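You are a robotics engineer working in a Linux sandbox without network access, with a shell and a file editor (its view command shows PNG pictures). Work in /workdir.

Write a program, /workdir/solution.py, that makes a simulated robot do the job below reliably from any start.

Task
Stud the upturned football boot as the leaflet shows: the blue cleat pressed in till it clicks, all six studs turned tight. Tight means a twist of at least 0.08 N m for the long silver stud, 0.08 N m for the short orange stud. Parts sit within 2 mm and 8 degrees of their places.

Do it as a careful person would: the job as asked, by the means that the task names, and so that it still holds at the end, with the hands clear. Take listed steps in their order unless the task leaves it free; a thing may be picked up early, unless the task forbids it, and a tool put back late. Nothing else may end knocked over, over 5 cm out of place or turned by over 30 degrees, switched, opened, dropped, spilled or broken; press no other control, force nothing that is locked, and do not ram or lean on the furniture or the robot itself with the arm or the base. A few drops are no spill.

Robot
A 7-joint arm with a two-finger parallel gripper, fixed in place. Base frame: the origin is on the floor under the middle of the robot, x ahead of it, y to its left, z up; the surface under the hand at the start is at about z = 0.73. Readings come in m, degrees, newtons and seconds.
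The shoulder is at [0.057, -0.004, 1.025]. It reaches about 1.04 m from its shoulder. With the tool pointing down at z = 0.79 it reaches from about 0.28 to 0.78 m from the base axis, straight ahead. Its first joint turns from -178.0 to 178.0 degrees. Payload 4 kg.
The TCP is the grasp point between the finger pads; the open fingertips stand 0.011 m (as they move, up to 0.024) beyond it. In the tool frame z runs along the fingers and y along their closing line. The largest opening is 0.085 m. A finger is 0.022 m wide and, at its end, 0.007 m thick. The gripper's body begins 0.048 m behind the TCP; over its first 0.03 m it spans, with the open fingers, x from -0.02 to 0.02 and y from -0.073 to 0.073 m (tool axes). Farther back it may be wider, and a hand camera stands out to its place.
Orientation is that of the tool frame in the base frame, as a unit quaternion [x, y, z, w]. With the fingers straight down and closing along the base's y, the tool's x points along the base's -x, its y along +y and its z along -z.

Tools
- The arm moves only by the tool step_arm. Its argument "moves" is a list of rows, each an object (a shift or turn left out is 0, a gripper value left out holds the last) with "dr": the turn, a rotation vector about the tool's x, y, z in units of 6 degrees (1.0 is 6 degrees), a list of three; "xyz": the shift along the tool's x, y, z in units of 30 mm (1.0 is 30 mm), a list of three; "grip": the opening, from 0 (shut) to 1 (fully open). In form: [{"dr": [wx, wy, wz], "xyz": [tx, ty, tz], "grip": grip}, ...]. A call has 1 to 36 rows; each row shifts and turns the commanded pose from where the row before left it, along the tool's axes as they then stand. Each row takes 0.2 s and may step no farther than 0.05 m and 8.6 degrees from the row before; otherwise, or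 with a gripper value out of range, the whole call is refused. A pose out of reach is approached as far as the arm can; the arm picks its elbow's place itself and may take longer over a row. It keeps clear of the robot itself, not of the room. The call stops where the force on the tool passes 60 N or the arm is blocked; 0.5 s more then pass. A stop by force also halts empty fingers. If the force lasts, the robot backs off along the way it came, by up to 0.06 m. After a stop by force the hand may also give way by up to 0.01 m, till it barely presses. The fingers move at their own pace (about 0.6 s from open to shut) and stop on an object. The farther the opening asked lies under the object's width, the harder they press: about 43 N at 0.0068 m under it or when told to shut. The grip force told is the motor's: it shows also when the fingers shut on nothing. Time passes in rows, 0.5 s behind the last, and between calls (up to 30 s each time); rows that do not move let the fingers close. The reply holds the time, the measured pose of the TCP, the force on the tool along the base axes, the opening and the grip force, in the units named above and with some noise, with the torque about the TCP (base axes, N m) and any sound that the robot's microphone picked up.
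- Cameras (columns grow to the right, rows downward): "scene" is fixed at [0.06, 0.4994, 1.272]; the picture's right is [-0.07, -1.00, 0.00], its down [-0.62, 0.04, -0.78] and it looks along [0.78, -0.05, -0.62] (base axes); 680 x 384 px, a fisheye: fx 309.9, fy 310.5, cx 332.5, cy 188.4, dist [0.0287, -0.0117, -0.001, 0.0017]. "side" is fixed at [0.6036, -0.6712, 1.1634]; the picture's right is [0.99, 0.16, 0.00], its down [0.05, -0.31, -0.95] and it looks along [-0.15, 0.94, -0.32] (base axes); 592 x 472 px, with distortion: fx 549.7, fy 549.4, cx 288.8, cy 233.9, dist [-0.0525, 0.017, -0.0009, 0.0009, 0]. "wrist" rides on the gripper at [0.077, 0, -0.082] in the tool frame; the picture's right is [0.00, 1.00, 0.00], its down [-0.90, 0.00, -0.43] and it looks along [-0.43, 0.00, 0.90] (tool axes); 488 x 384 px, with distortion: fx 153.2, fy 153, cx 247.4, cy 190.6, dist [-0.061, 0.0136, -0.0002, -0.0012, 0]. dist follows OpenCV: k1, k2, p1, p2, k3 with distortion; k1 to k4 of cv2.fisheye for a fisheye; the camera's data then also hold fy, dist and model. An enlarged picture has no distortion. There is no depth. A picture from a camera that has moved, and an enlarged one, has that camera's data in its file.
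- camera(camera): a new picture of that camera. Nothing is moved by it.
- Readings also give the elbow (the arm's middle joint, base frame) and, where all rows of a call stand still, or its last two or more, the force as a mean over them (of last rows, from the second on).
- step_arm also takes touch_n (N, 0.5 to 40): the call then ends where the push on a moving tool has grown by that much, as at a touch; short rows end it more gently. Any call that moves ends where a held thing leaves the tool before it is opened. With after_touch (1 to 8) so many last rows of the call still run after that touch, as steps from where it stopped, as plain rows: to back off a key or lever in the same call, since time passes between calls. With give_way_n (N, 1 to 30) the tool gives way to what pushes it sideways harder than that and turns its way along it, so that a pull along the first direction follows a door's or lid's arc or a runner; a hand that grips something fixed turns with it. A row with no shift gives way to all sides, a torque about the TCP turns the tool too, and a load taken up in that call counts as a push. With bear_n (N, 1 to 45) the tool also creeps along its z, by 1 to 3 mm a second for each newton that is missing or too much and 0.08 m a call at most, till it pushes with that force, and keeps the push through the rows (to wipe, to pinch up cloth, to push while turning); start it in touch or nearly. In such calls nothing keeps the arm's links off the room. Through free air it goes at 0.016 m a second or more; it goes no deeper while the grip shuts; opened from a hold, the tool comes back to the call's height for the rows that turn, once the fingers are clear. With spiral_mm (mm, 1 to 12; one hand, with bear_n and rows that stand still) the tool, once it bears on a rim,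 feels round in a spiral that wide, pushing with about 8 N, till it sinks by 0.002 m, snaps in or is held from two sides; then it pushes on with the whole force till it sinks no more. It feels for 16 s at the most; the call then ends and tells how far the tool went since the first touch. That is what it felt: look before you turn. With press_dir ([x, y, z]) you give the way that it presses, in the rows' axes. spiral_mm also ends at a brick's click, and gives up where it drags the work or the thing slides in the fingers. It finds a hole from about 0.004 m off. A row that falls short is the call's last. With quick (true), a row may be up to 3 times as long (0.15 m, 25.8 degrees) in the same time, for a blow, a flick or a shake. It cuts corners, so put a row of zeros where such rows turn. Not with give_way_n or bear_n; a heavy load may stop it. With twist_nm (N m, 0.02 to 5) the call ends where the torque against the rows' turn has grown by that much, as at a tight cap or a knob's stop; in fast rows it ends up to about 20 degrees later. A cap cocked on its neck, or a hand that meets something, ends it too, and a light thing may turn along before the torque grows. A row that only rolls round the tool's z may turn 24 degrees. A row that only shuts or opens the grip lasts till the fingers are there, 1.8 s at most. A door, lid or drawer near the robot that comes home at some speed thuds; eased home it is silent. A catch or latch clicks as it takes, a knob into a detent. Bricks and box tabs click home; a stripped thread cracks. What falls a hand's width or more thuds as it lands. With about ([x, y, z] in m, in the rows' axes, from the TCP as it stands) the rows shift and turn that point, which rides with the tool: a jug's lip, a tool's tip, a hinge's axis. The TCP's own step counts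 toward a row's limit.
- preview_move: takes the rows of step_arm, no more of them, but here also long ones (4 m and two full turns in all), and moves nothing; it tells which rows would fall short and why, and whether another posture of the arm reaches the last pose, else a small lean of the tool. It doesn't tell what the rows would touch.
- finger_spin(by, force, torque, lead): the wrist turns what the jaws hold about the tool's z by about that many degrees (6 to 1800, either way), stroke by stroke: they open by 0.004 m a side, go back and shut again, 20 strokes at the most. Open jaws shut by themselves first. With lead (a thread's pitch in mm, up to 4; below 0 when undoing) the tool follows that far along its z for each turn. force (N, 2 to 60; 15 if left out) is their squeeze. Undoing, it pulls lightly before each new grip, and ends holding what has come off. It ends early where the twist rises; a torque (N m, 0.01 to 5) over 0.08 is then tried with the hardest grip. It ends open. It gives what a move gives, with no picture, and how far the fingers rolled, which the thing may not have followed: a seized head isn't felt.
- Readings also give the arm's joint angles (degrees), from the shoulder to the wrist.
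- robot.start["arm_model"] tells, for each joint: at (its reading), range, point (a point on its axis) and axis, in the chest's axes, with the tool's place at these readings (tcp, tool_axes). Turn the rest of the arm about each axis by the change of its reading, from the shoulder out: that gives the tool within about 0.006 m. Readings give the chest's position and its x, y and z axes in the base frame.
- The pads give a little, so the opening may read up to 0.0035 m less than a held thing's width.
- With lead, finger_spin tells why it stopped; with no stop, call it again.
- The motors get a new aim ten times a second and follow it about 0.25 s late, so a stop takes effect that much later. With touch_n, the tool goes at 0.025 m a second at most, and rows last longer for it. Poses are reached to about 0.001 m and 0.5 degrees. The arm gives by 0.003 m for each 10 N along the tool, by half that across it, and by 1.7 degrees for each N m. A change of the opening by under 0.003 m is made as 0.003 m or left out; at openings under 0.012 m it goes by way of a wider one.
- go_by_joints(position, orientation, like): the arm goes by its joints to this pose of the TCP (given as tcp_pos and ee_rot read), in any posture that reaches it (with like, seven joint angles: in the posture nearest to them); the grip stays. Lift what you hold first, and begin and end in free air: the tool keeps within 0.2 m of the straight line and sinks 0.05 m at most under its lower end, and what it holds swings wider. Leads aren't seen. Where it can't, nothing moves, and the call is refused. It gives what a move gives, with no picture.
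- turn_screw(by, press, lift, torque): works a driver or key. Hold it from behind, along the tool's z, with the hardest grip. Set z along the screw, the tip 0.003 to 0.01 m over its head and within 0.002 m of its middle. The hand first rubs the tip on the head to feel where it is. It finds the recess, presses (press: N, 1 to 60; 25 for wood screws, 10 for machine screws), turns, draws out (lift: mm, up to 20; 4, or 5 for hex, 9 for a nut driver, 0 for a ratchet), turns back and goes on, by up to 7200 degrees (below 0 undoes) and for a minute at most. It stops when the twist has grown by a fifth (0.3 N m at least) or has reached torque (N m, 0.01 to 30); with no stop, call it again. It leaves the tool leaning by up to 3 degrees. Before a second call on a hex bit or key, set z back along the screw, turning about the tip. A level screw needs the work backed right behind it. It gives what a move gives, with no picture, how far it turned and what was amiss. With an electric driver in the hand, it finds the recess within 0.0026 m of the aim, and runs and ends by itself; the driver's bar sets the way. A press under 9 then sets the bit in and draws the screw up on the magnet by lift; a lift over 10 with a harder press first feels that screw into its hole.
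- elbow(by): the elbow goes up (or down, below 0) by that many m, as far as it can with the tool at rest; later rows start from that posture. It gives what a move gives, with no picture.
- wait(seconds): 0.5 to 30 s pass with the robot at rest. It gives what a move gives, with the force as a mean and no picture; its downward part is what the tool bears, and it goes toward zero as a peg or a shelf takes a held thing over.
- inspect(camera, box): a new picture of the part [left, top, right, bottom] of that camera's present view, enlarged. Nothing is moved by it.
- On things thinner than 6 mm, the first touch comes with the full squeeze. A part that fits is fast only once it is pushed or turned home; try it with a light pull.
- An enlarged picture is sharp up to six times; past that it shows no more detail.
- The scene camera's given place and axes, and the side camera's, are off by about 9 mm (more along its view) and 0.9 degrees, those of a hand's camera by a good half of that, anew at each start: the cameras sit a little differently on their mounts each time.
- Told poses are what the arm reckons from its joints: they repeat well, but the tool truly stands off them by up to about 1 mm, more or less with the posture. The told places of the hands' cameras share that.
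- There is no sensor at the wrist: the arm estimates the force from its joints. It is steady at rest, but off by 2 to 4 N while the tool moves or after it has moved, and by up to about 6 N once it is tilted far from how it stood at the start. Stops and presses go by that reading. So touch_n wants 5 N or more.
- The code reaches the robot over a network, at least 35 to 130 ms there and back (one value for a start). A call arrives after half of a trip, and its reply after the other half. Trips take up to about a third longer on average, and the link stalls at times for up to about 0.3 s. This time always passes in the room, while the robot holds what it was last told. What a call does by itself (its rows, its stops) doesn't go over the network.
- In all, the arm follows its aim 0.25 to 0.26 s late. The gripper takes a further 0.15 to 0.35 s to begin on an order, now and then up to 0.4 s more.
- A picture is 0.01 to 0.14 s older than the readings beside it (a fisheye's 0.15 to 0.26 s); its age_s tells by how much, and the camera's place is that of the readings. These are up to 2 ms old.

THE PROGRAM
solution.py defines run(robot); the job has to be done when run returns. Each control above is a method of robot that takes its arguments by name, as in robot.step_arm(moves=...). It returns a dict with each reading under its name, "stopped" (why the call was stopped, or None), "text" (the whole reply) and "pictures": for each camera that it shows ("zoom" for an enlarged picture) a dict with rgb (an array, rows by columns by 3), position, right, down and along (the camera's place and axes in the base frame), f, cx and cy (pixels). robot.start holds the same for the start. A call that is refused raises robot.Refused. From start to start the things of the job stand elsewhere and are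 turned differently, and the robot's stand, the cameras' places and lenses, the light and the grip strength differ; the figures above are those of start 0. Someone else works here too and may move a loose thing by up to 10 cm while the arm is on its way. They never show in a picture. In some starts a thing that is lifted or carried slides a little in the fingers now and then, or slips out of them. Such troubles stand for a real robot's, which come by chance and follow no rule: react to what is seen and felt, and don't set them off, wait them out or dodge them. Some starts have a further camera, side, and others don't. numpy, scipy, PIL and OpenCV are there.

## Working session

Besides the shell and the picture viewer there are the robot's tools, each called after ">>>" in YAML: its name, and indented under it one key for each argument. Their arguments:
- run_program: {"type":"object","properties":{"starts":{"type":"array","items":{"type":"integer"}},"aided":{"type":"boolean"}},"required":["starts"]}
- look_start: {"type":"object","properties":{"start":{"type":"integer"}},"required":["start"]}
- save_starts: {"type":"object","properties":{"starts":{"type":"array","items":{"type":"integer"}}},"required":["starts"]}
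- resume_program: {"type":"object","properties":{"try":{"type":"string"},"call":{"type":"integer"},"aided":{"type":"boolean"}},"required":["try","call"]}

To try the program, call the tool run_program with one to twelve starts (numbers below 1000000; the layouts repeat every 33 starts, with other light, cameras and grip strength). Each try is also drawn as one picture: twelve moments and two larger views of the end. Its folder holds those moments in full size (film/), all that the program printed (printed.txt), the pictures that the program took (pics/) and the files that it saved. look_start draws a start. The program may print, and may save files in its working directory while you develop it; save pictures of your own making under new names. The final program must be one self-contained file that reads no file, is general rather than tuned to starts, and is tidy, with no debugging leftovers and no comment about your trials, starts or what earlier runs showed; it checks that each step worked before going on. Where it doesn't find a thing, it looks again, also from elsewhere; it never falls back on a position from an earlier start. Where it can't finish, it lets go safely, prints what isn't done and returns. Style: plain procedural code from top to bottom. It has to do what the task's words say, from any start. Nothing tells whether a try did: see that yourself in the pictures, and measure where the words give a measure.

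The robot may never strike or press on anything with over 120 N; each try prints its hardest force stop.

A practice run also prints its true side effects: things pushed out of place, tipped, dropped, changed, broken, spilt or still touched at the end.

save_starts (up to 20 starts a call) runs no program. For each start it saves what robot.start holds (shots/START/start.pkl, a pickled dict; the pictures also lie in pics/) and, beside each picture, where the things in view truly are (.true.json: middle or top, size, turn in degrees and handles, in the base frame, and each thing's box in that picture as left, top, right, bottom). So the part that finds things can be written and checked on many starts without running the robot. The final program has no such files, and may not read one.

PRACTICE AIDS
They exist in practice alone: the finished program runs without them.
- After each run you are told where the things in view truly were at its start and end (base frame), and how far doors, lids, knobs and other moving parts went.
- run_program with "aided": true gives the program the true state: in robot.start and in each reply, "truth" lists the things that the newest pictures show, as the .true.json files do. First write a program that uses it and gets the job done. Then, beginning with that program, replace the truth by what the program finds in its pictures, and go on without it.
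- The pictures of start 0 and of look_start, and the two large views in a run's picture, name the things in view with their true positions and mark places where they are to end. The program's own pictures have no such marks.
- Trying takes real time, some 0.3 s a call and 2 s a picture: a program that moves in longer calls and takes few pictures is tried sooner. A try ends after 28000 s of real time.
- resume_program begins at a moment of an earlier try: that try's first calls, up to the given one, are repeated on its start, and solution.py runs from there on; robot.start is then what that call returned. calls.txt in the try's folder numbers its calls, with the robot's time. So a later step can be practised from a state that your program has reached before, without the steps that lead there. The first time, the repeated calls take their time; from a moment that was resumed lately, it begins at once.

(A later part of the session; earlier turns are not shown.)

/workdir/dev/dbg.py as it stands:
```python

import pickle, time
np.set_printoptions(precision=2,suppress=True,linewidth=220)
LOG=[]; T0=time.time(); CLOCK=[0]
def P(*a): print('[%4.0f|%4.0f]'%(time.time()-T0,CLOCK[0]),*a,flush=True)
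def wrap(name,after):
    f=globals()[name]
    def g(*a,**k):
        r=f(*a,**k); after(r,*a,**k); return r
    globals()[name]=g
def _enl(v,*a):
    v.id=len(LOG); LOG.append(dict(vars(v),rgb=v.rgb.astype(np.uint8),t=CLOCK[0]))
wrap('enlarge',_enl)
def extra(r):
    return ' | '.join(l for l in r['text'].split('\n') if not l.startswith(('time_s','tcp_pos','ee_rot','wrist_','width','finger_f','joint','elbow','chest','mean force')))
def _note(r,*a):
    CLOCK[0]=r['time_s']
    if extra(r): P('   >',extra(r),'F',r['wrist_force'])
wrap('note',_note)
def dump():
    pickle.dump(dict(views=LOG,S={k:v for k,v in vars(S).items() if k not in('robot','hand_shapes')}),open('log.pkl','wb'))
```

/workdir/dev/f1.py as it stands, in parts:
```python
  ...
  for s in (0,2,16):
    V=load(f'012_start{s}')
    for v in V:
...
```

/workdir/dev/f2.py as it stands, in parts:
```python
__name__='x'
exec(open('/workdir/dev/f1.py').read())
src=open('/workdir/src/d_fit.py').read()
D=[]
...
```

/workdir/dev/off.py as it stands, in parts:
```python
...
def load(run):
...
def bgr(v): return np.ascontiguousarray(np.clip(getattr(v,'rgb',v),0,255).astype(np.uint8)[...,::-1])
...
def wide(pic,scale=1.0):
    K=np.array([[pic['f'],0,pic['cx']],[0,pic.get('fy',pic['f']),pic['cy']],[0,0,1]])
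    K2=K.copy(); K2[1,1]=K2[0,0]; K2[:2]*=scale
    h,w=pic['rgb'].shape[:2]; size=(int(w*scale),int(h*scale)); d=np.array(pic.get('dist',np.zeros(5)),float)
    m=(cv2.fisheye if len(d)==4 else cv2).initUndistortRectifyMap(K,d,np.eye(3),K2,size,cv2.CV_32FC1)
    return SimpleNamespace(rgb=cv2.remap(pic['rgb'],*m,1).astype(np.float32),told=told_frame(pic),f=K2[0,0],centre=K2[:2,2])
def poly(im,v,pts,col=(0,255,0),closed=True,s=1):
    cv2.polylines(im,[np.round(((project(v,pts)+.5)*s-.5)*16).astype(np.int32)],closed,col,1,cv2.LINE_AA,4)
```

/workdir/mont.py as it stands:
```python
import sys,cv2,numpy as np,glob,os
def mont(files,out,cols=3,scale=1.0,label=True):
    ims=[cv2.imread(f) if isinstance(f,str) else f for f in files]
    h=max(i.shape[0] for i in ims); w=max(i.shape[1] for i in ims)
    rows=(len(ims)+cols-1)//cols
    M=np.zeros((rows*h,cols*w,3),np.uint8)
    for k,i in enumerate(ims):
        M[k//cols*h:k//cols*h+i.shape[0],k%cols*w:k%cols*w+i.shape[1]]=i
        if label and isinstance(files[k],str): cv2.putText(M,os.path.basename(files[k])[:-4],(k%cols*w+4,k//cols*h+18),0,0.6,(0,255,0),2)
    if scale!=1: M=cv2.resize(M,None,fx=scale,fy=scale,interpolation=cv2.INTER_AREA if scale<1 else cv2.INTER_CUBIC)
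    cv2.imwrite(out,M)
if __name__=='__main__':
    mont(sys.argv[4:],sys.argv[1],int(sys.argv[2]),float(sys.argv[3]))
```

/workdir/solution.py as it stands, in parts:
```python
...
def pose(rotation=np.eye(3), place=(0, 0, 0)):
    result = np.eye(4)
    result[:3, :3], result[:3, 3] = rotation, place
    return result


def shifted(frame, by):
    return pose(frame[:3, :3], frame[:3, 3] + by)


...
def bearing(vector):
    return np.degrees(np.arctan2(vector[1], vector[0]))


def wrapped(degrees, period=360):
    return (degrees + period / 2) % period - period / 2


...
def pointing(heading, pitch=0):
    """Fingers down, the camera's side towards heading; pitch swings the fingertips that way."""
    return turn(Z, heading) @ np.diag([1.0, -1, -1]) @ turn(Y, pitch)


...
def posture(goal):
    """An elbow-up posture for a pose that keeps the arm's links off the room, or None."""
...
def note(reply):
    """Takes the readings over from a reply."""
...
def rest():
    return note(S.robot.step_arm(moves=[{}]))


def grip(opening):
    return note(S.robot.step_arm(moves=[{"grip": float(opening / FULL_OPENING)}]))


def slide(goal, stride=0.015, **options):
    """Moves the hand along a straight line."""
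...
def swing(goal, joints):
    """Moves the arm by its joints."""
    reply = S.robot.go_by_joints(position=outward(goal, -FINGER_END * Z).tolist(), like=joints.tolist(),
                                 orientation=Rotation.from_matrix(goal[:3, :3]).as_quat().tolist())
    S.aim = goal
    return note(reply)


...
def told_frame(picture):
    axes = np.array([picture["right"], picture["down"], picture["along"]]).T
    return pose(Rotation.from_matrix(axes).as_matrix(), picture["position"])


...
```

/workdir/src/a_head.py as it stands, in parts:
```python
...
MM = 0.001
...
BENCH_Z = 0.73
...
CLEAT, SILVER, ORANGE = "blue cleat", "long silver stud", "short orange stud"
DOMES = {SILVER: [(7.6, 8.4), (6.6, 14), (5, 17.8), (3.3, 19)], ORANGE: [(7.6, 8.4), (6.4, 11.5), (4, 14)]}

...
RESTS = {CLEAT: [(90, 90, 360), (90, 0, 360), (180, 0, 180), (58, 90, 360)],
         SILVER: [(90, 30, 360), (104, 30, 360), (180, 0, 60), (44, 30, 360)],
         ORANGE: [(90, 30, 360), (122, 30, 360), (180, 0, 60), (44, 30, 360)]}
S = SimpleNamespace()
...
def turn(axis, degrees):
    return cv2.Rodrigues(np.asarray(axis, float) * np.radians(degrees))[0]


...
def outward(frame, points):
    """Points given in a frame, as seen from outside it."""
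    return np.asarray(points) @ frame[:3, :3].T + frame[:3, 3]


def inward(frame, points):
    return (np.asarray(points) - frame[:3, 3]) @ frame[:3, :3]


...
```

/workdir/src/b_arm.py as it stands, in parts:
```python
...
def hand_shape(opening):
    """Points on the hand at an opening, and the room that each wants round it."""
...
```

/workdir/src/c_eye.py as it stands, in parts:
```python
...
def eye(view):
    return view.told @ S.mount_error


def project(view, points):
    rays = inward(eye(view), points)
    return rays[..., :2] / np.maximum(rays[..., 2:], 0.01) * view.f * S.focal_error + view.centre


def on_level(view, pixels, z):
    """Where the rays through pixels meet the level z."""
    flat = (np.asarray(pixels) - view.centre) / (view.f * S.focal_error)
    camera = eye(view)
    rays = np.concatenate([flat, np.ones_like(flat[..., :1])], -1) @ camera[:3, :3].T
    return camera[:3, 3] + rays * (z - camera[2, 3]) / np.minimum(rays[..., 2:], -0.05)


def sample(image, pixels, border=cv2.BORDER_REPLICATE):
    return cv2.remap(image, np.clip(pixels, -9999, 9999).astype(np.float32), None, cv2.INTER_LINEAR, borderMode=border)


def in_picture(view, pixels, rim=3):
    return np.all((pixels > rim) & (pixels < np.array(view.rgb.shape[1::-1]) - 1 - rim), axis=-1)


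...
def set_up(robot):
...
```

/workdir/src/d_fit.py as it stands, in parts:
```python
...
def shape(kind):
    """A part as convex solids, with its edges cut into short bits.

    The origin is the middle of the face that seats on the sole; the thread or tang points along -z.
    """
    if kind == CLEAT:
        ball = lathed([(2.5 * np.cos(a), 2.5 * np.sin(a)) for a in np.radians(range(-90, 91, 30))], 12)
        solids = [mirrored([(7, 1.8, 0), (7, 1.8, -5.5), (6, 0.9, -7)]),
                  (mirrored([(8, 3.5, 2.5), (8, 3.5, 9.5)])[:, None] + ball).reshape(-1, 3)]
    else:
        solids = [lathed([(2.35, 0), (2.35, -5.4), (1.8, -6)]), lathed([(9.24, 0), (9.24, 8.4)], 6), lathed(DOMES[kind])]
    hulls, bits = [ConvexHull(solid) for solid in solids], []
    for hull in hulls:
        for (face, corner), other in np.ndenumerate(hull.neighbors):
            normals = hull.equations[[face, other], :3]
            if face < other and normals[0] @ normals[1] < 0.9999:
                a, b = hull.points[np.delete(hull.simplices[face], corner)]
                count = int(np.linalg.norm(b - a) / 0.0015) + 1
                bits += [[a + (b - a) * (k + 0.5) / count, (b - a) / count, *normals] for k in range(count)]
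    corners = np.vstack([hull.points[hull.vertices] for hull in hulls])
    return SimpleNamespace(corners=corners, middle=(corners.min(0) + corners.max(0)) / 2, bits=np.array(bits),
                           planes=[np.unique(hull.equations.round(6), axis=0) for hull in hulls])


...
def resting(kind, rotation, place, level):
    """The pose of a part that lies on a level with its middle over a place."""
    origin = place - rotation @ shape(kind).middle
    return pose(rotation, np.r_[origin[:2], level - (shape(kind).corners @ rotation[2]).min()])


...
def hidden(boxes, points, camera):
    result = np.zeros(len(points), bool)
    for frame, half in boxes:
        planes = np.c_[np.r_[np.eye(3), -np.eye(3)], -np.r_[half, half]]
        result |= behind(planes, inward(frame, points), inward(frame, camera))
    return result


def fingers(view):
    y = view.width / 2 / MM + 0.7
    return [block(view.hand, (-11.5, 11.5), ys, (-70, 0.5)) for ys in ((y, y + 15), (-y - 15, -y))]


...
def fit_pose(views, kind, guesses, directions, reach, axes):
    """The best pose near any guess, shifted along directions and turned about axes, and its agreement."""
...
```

```bash
cd /workdir && python3 - <<'E'
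p='/workdir/src/a_head.py'; s=open(p).read()
s=s.replace("DOMES = {SILVER: [(7.6, 8.4), (6.6, 14), (5, 17.8), (3.3, 19)], ORANGE: [(7.6, 8.4), (6.4, 11.5), (4, 14)]}","DOMES = {SILVER: [(7.7, 8.6), (6.6, 14.3), (5.3, 17.8), (4, 19)], ORANGE: [(7.6, 8.6), (6.35, 11.35), (4.1, 14)]}")
open(p,'w').write(s)
p='/workdir/src/d_fit.py'; s=open(p).read()
s=s.replace("(7, 1.8, 0), (7, 1.8, -5.5), (6, 0.9, -7)","(7.1, 1.8, 0), (7.1, 1.8, -5), (5.9, 1.7, -7)").replace("(8, 3.5, 2.5), (8, 3.5, 9.5)","(7.9, 3.35, 2.5), (7.9, 3.35, 9.45)").replace("(9.24, 8.4)","(9.24, 8.6)")
open(p,'w').write(s)
E
cat > dev/f3.py <<'E'
__name__='x'
exec(open('/workdir/dev/f1.py').read())
def odd_spots(view):
    centre=on_level(view,np.array(view.rgb.shape[1::-1])/2,BENCH_Z+.008)
    ticks=np.arange(-260,261)*MM
    places=centre+ticks[None,:,None]*S.rack[:3,0]-ticks[:,None,None]*S.rack[:3,1]
    pixels=project(view,places)
    flat=sample(cv2.GaussianBlur(view.rgb,None,1),pixels)
    ground=cv2.medianBlur(flat.astype(np.uint8),41)
    odd=np.log((flat+12)/(ground+12.))
    tint=odd[...,0]-odd[...,2]
    A=np.clip(np.hypot(tint/.3,odd.mean(2)/.7),0,1)**2
    A=cv2.GaussianBlur(A*in_picture(view,pixels),None,5)
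    pk=(A==cv2.dilate(A,np.ones((13,13))))&(A>.25)&in_picture(view,pixels,15)
    return flat,A,[(places[r,c],A[r,c],(c,r),np.median((lambda q:q[...,0]-q[...,2])(np.log(flat[r-4:r+5,c-4:c+5]+12)))) for r,c in np.argwhere(pk)]
ims=[]
for s in (0,2,16):
    V=load(f'012_start{s}')
    for v in V:
        if getattr(v,'tag','')!='survey': continue
        flat,A,C=odd_spots(v); im=bgr(flat); out=[]
        for p,a,px,tint in C:
            q=inward(S.rack,p)
            if q[1]<-.065 or abs(q[0])>.25 or hidden(S.boxes[3:7]+fingers(v),p[None],eye(v)[:3,3])[0]: continue
            k=ORANGE if tint>1.05 else CLEAT if tint<-.55 else SILVER
            lev=S.rack[2,3]-.016
            G=[resting(k,turn(Z,y)@turn(Y,tilt)@turn(Z,roll),p,lev) for tilt,roll,per in RESTS[k] for y in range(0,per,15)]
            F,sc=fit_pose([v],k,G,[X,Y],.007,[Z])
            d=min(np.linalg.norm((np.array(t['centre'])-p)[:2]) for t in S.truth)
            out.append('%s%s a%.2f t%.1f s%.2f'%('*' if d<.01 else '',k.split()[1][0],a,tint,sc))
            cv2.circle(im,px,14,(0,255,0),1); cv2.putText(im,'%.2f'%sc,(px[0]+10,px[1]-10),0,.45,(0,255,255),1)
        print(s,' | '.join(sorted(out)))
        ims.append(im[100:380,40:480])
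mont(ims,'v/a.png',3,1.1)
E
time python3 dev/f3.py
```

```text
0 *c a0.95 t-0.8 s0.81 | *o a0.85 t1.1 s0.61 | *s a0.80 t0.0 s0.54 | *s a0.84 t0.7 s0.48 | s a0.42 t-0.0 s0.37 | s a0.46 t0.7 s0.33 | s a0.51 t0.0 s0.31 | s a0.53 t0.4 s0.35 | s a0.69 t-0.2 s0.38 | s a0.69 t0.1 s0.33 | s a0.73 t-0.0 s0.33
0 *c a0.93 t-0.8 s0.80 | *o a0.90 t1.2 s0.48 | *s a0.75 t-0.0 s0.48 | *s a0.82 t0.8 s0.99 | *s a0.84 t1.0 s0.48 | s a0.32 t0.3 s0.34 | s a0.38 t0.3 s0.25 | s a0.41 t-0.0 s0.41 | s a0.52 t0.3 s0.21 | s a0.58 t0.0 s0.35
0 *c a0.94 t-0.9 s0.71 | *s a0.83 t-0.1 s0.40 | *s a0.84 t0.8 s0.55 | *s a0.88 t0.9 s0.81 | s a0.32 t0.3 s0.31 | s a0.42 t0.3 s0.22 | s a0.43 t0.0 s0.39 | s a0.44 t-0.1 s0.34
2 *s a0.76 t-0.0 s0.36 | *s a0.81 t-0.1 s0.32 | *s a0.87 t1.0 s0.46 | s a0.30 t0.6 s0.21 | s a0.34 t0.3 s0.20 | s a0.42 t-0.0 s0.39 | s a0.45 t0.0 s0.30 | s a0.45 t0.1 s0.31 | s a0.50 t0.5 s0.32 | s a0.63 t0.1 s0.27 | s a0.89 t0.5 s0.45
2 *o a0.88 t1.2 s0.44 | *s a0.80 t-0.1 s0.36 | *s a0.82 t-0.1 s0.35 | *s a0.86 t0.7 s0.47 | *s a0.87 t0.9 s0.35 | *s a0.89 t1.0 s0.48 | s a0.28 t0.3 s0.22 | s a0.30 t0.3 s0.29 | s a0.40 t0.0 s0.31 | s a0.42 t-0.0 s0.30 | s a0.47 t0.3 s0.16
2 *c a0.94 t-0.9 s0.65 | *o a0.87 t1.1 s0.39 | *s a0.84 t0.9 s0.43 | *s a0.85 t0.8 s0.42 | s a0.26 t0.3 s0.25 | s a0.28 t0.3 s0.24 | s a0.31 t0.3 s0.21 | s a0.34 t0.3 s0.16 | s a0.40 t-0.1 s0.33 | s a0.44 t0.0 s0.33
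16 *o a0.85 t1.1 s0.49 | *s a0.69 t-0.2 s0.34 | *s a0.75 t0.0 s0.41 | *s a0.86 t0.9 s0.39 | s a0.33 t0.4 s0.20 | s a0.35 t-0.0 s0.37 | s a0.41 t0.1 s0.30 | s a0.42 t0.1 s0.33 | s a0.42 t0.1 s0.34 | s a0.45 t0.0 s0.29 | s a0.48 t0.0 s0.39 | s a0.54 t0.7 s0.34 | s a0.65 t0.0 s0.49 | s a0.74 t0.1 s0.31
16 *c a0.93 t-0.8 s0.74 | *o a0.87 t1.2 s0.58 | *s a0.69 t-0.0 s0.44 | *s a0.73 t0.0 s0.35 | *s a0.83 t0.8 s0.53 | s a0.32 t0.3 s0.32 | s a0.46 t0.0 s0.30 | s a0.47 t0.3 s0.17 | s a0.48 t0.3 s0.27 | s a0.58 t0.0 s0.32 | s a0.66 t0.3 s0.20 | s a0.74 t0.0 s0.42
16 *c a0.95 t-0.8 s0.81 | *o a0.86 t1.1 s0.58 | *o a0.87 t1.3 s0.49 | s a0.29 t0.3 s0.28 | s a0.40 t0.3 s0.17 | s a0.42 t-0.1 s0.34 | s a0.45 t0.0 s0.37
real	0m43.526s
user	0m43.506s
sys	0m0.208s
```

View /workdir/v/a.png

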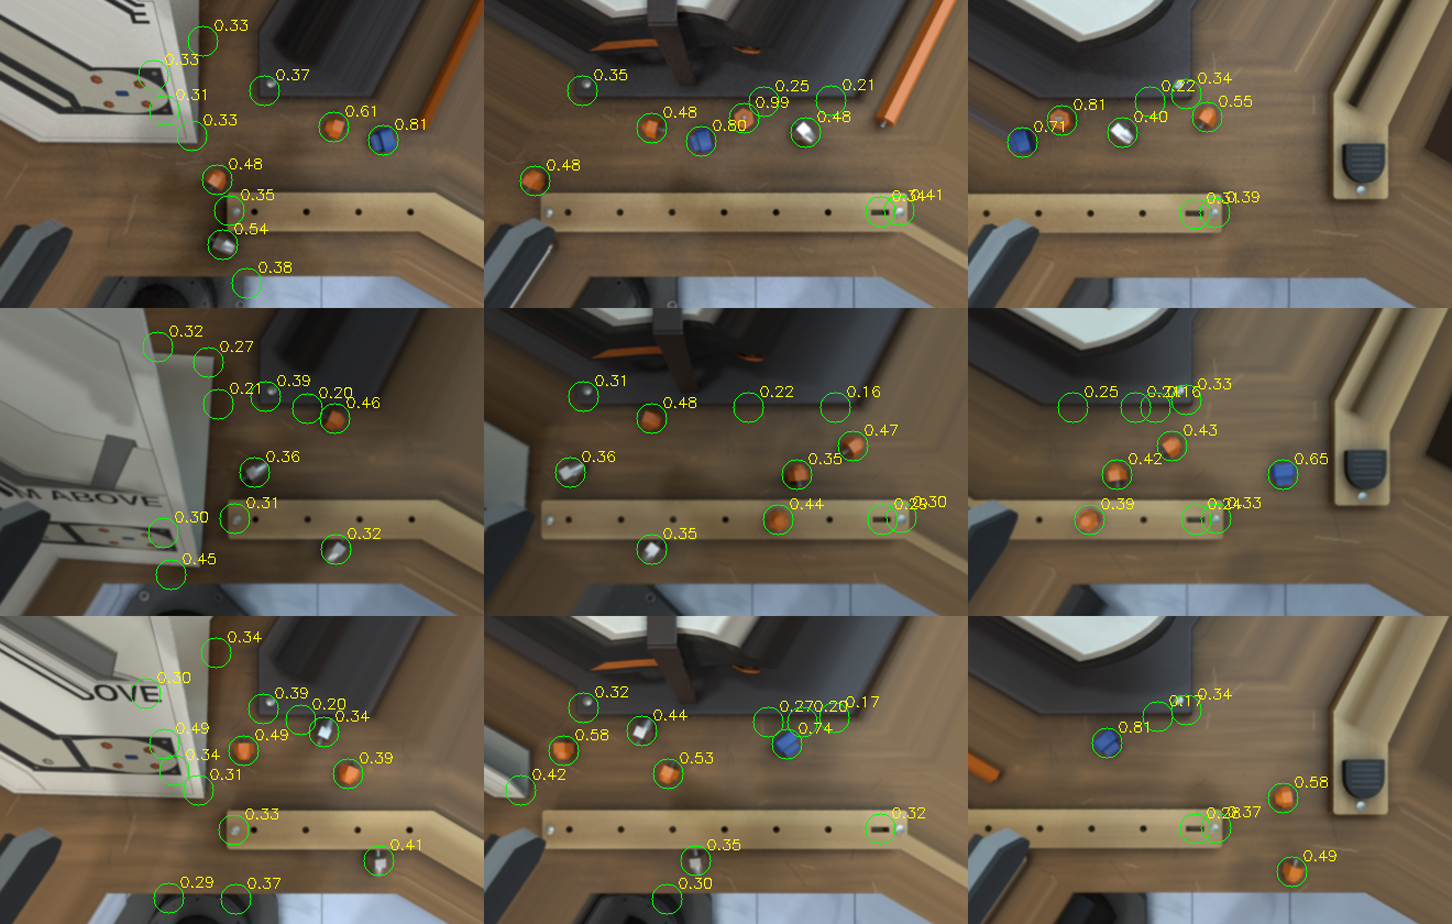

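```bash
cd /workdir && cat > dev/h1.py <<'E'
exec(open('/workdir/dev/off.py').read())
ims=[]
for s in range(33):
    st=pickle.load(open(f'shots/{s}/start.pkl','rb'))
    print(s,np.round(st['pictures']['scene']['position'],2),np.round(st['pictures']['side']['position'],2) if 'side' in st['pictures'] else None,np.round(st['tcp_pos'],2),round(st['chest position'][2],3),end=' ; ' if s%2==0 else '\n')
    if s in (0,1,4,16,27,28,32,14):
        set_up(SimpleNamespace(start=st))
        for c in ('side','scene'):
            if c not in st['pictures']: continue
            v=wide(st['pictures'][c],1.0); im=bgr(v)
            for z in (.74,):
                poly(im,v,np.array([[-.1,-.2,z],[.2,-.2,z],[.2,.2,z],[-.1,.2,z]]))
            p=np.array(st['pictures']['scene']['position'])
            if c=='side': poly(im,v,np.array([p,p*[1,1,0]+[0,0,.6]]),(0,0,255))
            ims.append(im[:400,:600])
            break
mont(ims,'v/a.png',4,.75)
E
python3 dev/h1.py
```

```text
0 [0.06 0.5  1.27] [ 0.6  -0.67  1.16] [0.46 0.06 1.05] 1.025 ; 1 [0.06 0.65 1.28] [ 0.43 -1.01  1.32] [0.34 0.31 1.1 ] 1.025
2 [ 0.41 -0.64  1.28] [-0.27 -0.95  1.21] [0.46 0.05 1.08] 1.025 ; 3 [0.05 0.64 1.27] [ 0.63 -0.68  1.28] [ 0.45 -0.31  1.09] 1.025
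4 [ 0.4  -0.64  1.27] [ 0.67 -0.69  1.11] [0.3  0.34 1.08] 1.025 ; 5 [ 0.22 -0.64  1.28] [ 0.52 -0.75  1.19] [0.43 0.15 1.13] 1.025
6 [ 0.4  -0.49  1.28] [ 0.58 -0.64  1.26] [0.3  0.36 1.09] 1.025 ; 7 [ 0.41 -0.64  1.44] [ 0.41 -0.71  1.12] [0.46 0.02 1.08] 1.025
8 [ 0.23 -0.65  1.27] [ 0.41 -1.08  1.22] [ 0.43 -0.26  1.07] 1.025 ; 9 [0.23 0.49 1.28] [ 0.62 -0.65  1.21] [ 0.46 -0.03  1.06] 1.025
10 [ 0.23 -0.49  1.28] [ 0.57 -0.69  1.09] [ 0.37 -0.06  1.14] 1.025 ; 11 [ 0.22 -0.64  1.27] [ 0.67 -0.6   1.15] [0.44 0.32 1.06] 1.025
12 [ 0.23 -0.64  1.28] [ 0.43 -0.66  1.21] [0.37 0.07 1.13] 1.025 ; 13 [ 0.41 -0.49  1.44] [ 0.64 -0.6   1.24] [0.46 0.04 1.06] 1.025
14 [ 0.39 -0.64  1.43] [ 0.48 -0.92  1.31] [0.25 0.39 1.05] 1.025 ; 15 [ 0.23 -0.64  1.28] [ 0.53 -0.72  1.14] [0.42 0.11 1.07] 1.025
16 [0.22 0.49 1.43] [ 0.68 -0.26  1.24] [-0.05  0.37  1.08] 1.025 ; 17 [0.22 0.49 1.28] [ 0.44 -0.71  1.25] [ 0.37 -0.26  1.15] 1.025
18 [ 0.4  -0.5   1.43] [ 0.69 -0.65  1.18] [ 0.44 -0.02  1.14] 1.025 ; 19 [0.05 0.64 1.27] [-0.09  1.26  1.14] [0.43 0.03 1.07] 1.025
20 [ 0.23 -0.65  1.27] [ 0.45 -1.09  1.39] [ 0.45 -0.07  1.11] 1.025 ; 21 [0.22 0.49 1.28] [ 0.74 -0.75  1.22] [ 0.34 -0.31  1.1 ] 1.025
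22 [0.06 0.65 1.27] [ 0.36 -0.8   1.15] [ 0.43 -0.33  1.08] 1.025 ; 23 [ 0.23 -0.49  1.28] [ 0.45 -0.77  1.1 ] [0.36 0.29 1.06] 1.025
24 [ 0.41 -0.5   1.27] [ 0.48 -0.69  1.1 ] [ 0.45 -0.09  1.12] 1.025 ; 25 [ 0.22 -0.5   1.27] [ 0.71 -0.59  1.13] [0.46 0.05 1.1 ] 1.025
26 [0.05 0.49 1.27] [-0.31  0.51  1.21] [0.47 0.26 1.02] 1.025 ; 27 [ 0.06 -0.51  1.43] [1.04 0.19 1.16] [ 0.42 -0.2   1.1 ] 1.025
28 [ 0.23 -0.49  1.28] [ 0.   -0.88  1.23] [0.51 0.05 1.06] 1.025 ; 29 [0.23 0.5  1.27] [-0.36  0.33  1.25] [0.33 0.18 1.13] 1.025
30 [ 0.23 -0.64  1.29] [ 0.53 -0.97  1.4 ] [0.34 0.17 1.15] 1.025 ; 31 [0.22 0.49 1.43] [ 0.5  -0.63  1.12] [0.41 0.11 1.06] 1.025
32 [ 0.4  -0.65  1.43] [-0.22 -0.05  1.16] [ 0.12 -0.36  1.11] 1.025 ; 
```

View /workdir/v/a.png

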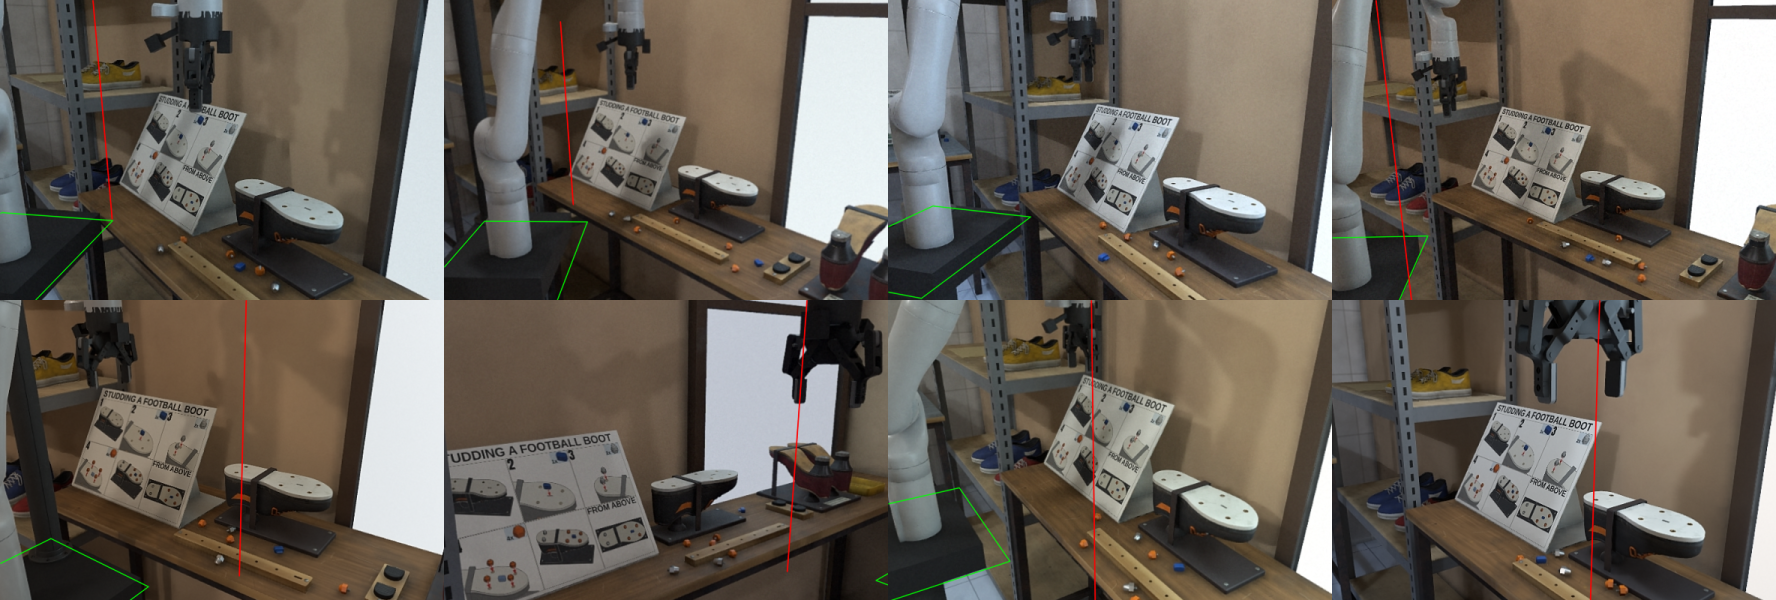

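```bash
cd /workdir && cat > dev/r2.py <<'E'
def run(robot):
    set_up(robot); out=[]
    try:
        cam=np.array(robot.start['pictures']['scene']['position'])
        slide(shifted(S.aim,.1*Z),.03)
        for h,p,pos in ((-95,115,[.42,-.3,1.12]),(-130,115,[.38,-.3,1.12])):
            g=pose(pointing(h,p),pos)
            try:
                j=posture(g); P(j); swing(g,j if j is not None else S.joints); rest()
                out.append(dict(robot.camera(camera='wrist')['pictures']['wrist'],hand=S.hand))
            except robot.Refused as e: P(e)
        side=robot.start['pictures']['side']; c=np.array(side['position']); pos=np.array([.36,-.35,.86]); b=bearing(pos-c)
        for h,w in ((b-90,.02),(b,.02),(b,.04)):
            g=pose(pointing(h,0),pos); swing(g,posture(g)); grip(w); rest()
            r=inward(told_frame(side),pos+.1*Z); u=r[:2]/r[2]*side['f']+[side['cx'],side['cy']]
            out.append(dict(robot.inspect(camera='side',box=[max(0,u[0]-130),max(0,u[1]-120),u[0]+130,u[1]+120])['pictures']['zoom'],hand=S.hand,w=S.width))
    finally: pickle.dump(out,open('o.pkl','wb'))
E
cat src/*.py dev/dbg.py dev/r2.py > solution.py; cat runs/009_start0/calls.txt | tail -22 | cut -c1-150; cat dev/t8.py | head -40
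```

```text
43 63.0 s inspect
44 63.2 s inspect
45 64.1 s step_arm
46 64.3 s inspect
47 64.4 s inspect
48 65.7 s step_arm
49 69.3 s step_arm
50 70.2 s step_arm
51 70.3 s camera
52 70.5 s camera
53 78.9 s step_arm
54 79.0 s inspect
55 79.2 s inspect
56 138.8 s finger_spin
57 138.9 s inspect
58 139.1 s inspect
59 209.5 s finger_spin
60 209.7 s inspect
61 209.8 s inspect
62 260.1 s finger_spin
63 260.3 s inspect
64 260.4 s inspect
def run(robot):
    init2(robot)
    def tq():
        print('   tz',np.round([robot.wait(seconds=.5)['wrist_torque'][2] for k in range(4)],2))
    tr(); tq()
    for t in (.2,.3):
        r=rep('spin',robot.finger_spin(by=60,lead=0.8,torque=t)); S.c,S.C=S.p,S.R; tr()
    raw('shut',[{'grip':0}]+[{}]*3); tq()
    for k in range(9):
        raw('more',[{'dr':[0,0,.125 if k<6 else .4]}]*2+[{}]*2); tr(); tq()
    save()
```

>>> run_program:
  starts: [28]
  aided: true

```text
start 28: the program ran to its end; ended at 21 s after 15 calls; force stops 0; side effects: none; picture: runs/013_start28/film.png
truly, at the start (base frame, m): blue centre cleat middle [0.47, -0.405, 0.736], turned -33.0 degrees; long silver stud middle [0.351, -0.408, 0.738], turned 141.0 degrees; long silver stud middle [0.461, -0.281, 0.738], turned -152.0 degrees; short orange stud middle [0.449, -0.351, 0.738], turned 157.0 degrees; short orange stud middle [0.338, -0.443, 0.738], turned 103.0 degrees; short orange stud middle [0.348, -0.241, 0.738], turned -175.0 degrees; short orange stud middle [0.431, -0.159, 0.738], turned -142.0 degrees; boot leaflet middle [0.559, 0.01, 0.863], turned -90.0 degrees; yellow sneaker middle [0.51, 0.399, 1.038], turned -180.0 degrees
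truly, at the end (base frame, m): blue centre cleat middle [0.47, -0.405, 0.736], turned -33.0 degrees; long silver stud middle [0.351, -0.408, 0.738], turned 141.0 degrees; long silver stud middle [0.461, -0.281, 0.738], turned -152.0 degrees; short orange stud middle [0.449, -0.351, 0.738], turned 157.0 degrees; short orange stud middle [0.338, -0.443, 0.738], turned 103.0 degrees; short orange stud middle [0.348, -0.241, 0.738], turned -175.0 degrees; short orange stud middle [0.431, -0.159, 0.738], turned -142.0 degrees; black heel tip middle [0.431, -0.66, 0.745], turned 0.0 degrees; black heel tip middle [0.497, -0.66, 0.745], turned 0.0 degrees; boot leaflet middle [0.559, 0.01, 0.863], turned -90.0 degrees
[   1|   1] None
[   1|   1] it found no way there; nothing moved
[   1|   1] None
[   1|   1] it found no way there; nothing moved
```

```bash
cd /workdir && cat > dev/h2.py <<'E'
exec(open('/workdir/dev/off.py').read())
O=pickle.load(open('runs/013_start28/o.pkl','rb')); S.mount_error=pose(); S.focal_error=1; S.hand_shapes={}
ims=[]
for p in O:
    v=wide(p); H=p['hand']; c=inward(H,v.told[:3,3]); print(c,p['w'])
    ax=X if abs(c[1])>abs(c[0]) else Y
    a=np.arange(-120,121,.5)*MM; b=np.arange(-230,30,.5)*MM
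    pts,_=hand_shape(p['w'])
    s=1.6; im=cv2.resize(bgr((v.rgb/255)**.55*255),None,fx=s,fy=s,interpolation=cv2.INTER_CUBIC)
    for q in project(v,outward(H,pts))*s: cv2.circle(im,tuple(q.round().astype(int)),1,(0,255,0),-1)
    ims.append(im[:,150:800])
mont(ims,'v/a.png',3,.95)
E
python3 dev/h2.py
```

```text
[ 0.    0.64 -0.38] 0.0205
[-0.64  0.   -0.37] 0.0205
[-0.64  0.   -0.37] 0.0403
```

View /workdir/v/a.png

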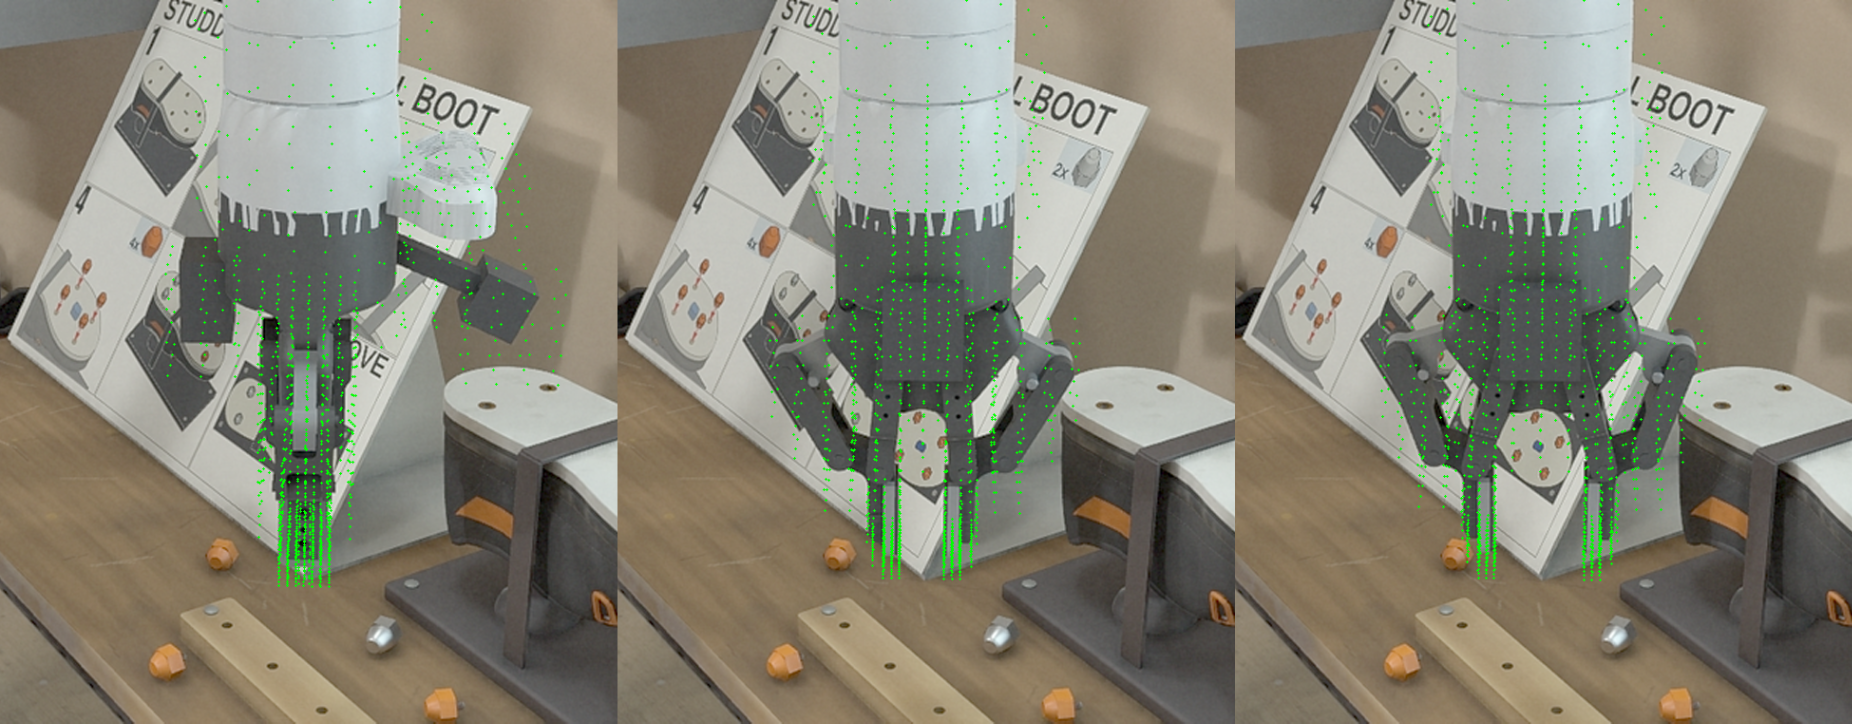

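```bash
cd /workdir && cat > dev/r3.py <<'E'
def run(robot):
    S.robot=robot; S.aim=pose(); note(robot.start); out=[]
    try:
        h0=bearing(S.hand[:3,0])
        def rep(t,r): P(t,'head %.0f'%wrapped(bearing(S.hand[:3,0])-h0),'j7',S.joints[6],'pos',S.hand[:3,3]/MM,'w',S.width,S.squeeze)
        rep('start',None)
        for by in (60,120,120,90,180):
            r=note(robot.finger_spin(by=by,lead=.8,torque=.2)); S.aim=S.hand; rep('spin %d'%by,r)
        slide(shifted(S.aim,.2*Z),.03)
        for h,p,pos in ((-30,-50,[.42,.1,1.1]),):
            g=pose(pointing(h,p),pos)
            try:
                swing(g,S.joints); rest(); robot.camera(camera='wrist')
            except robot.Refused as e: P(e)
    finally: pass
E
cat src/*.py dev/dbg.py dev/r3.py > solution.py
```

```text
(no output)
```

>>> resume_program:
  try: "009_start0"
  call: 55

```text
start 0: the program ran to its end; ended at 151 s after 7 calls; force stops 0; side effects: none; picture: runs/014_start0/film.png
truly, at the start (base frame, m): blue centre cleat middle [0.533, 0.033, 0.736], turned 62.0 degrees; long silver stud middle [0.364, 0.071, 0.738], turned -160.0 degrees; long silver stud middle [0.605, -0.027, 0.738], turned -90.0 degrees; short orange stud middle [0.4, 0.115, 0.738], turned 12.0 degrees; short orange stud middle [0.668, -0.071, 0.738], turned 13.0 degrees; short orange stud middle [0.575, 0.019, 0.74], turned -156.0 degrees; short orange stud middle [0.512, 0.072, 0.738], turned 119.0 degrees; boot leaflet middle [0.334, 0.368, 0.863], turned -45.0 degrees
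truly, at the end (base frame, m): blue centre cleat middle [0.533, 0.033, 0.736], turned 62.0 degrees; long silver stud middle [0.364, 0.071, 0.738], turned -160.0 degrees; long silver stud middle [0.605, -0.027, 0.738], turned -90.0 degrees; short orange stud middle [0.4, 0.115, 0.738], turned 12.0 degrees; short orange stud middle [0.662, 0.0, 0.871], turned -150.0 degrees; short orange stud middle [0.575, 0.019, 0.74], turned -156.0 degrees; short orange stud middle [0.512, 0.072, 0.738], turned 119.0 degrees; worn heel tip middle [0.828, -0.273, 0.87], turned 45.0 degrees; black heel tip middle [0.783, -0.151, 0.745], turned 45.0 degrees; black heel tip middle [0.736, -0.197, 0.745], turned 45.0 degrees
[  11|  79]    > 5.94 times; it has an f, cx and cy of its own F [-0.4, -0.1, 1.0]
[  11|  79] start head 0 j7 -75.4 pos [661.86  -2.77 869.3 ] w 0.0161 42.9
[  16|  85]    > fingers rolled: 60.0 | strokes: 1 F [-0.6, 0.9, 1.4]
[  16|  85] spin 60 head -60 j7 -131.0 pos [659.7  -1.1 869.5] w 0.0248 0.0
[  35| 101]    > fingers rolled: 120.0 | strokes: 2 F [0.6, 1.6, -0.2]
[  35| 101] spin 120 head -60 j7 -133.1 pos [662.22  -0.3  869.9 ] w 0.0248 0.1
[  49| 117]    > fingers rolled: 120.0 | strokes: 2 F [-0.8, 0.1, 1.9]
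[  49| 117] spin 120 head -60 j7 -133.2 pos [662.26   0.34 869.4 ] w 0.0248 0.1
[  60| 130]    > fingers rolled: 90.0 | strokes: 2 F [-1.0, 0.4, 0.7]
[  60| 130] spin 90 head -90 j7 -160.4 pos [662.1    0.29 869.6 ] w 0.0248 0.1
[  73| 149]    > fingers rolled: 180.0 | strokes: 2 F [-0.6, 0.7, 0.9]
[  73| 149] spin 180 head -90 j7 -160.5 pos [662.05   0.39 869.4 ] w 0.0248 0.1
[  75| 151] it found no way there; nothing moved
```

```bash
cd /workdir && cat > dev/h3.py <<'E'
exec(open('/workdir/dev/off.py').read())
ims=[]
for s in range(33):
    st=pickle.load(open(f'shots/{s}/start.pkl','rb'))
    set_up(SimpleNamespace(start=st)); p=np.array(st['pictures']['scene']['position'])
    for c in ('side','wrist'):
        v=wide(st['pictures'][c],1.0); im=bgr(v); q=project(v,p)
        if in_picture(v,q,-60):
            print(s,c,q); cv2.circle(im,tuple(q.astype(int)),15,(0,0,255)); ims.append(im)
for s in (1,4,6,14,16,30,23,32):
    st=pickle.load(open(f'shots/{s}/start.pkl','rb'))
    set_up(SimpleNamespace(start=st)); v=wide(st['pictures']['wrist'],1.2); im=bgr(v)
    for x in np.arange(-.2,.21,.1):
        poly(im,v,np.array([[x,-.2,.74],[x,.2,.74]])); poly(im,v,np.array([[-.2,x,.74],[.2,x,.74]]))
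    cv2.putText(im,str(s),(5,20),0,.7,(0,0,255),2); ims.append(im)
mont(ims,'v/a.png',4,.7)
E
python3 dev/h3.py
```

```text
0 side [123.22  -3.64]
1 side [154.83  28.41]
2 side [438.84   0.1 ]
3 side [152.86 -43.35]
8 side [-27.39  -2.76]
9 side [220.   -20.28]
17 side [146.91 -34.36]
20 side [-36.21 143.23]
21 side [266.77 -19.54]
22 side [50.71  1.29]
29 side [ 96.12 -26.78]
```

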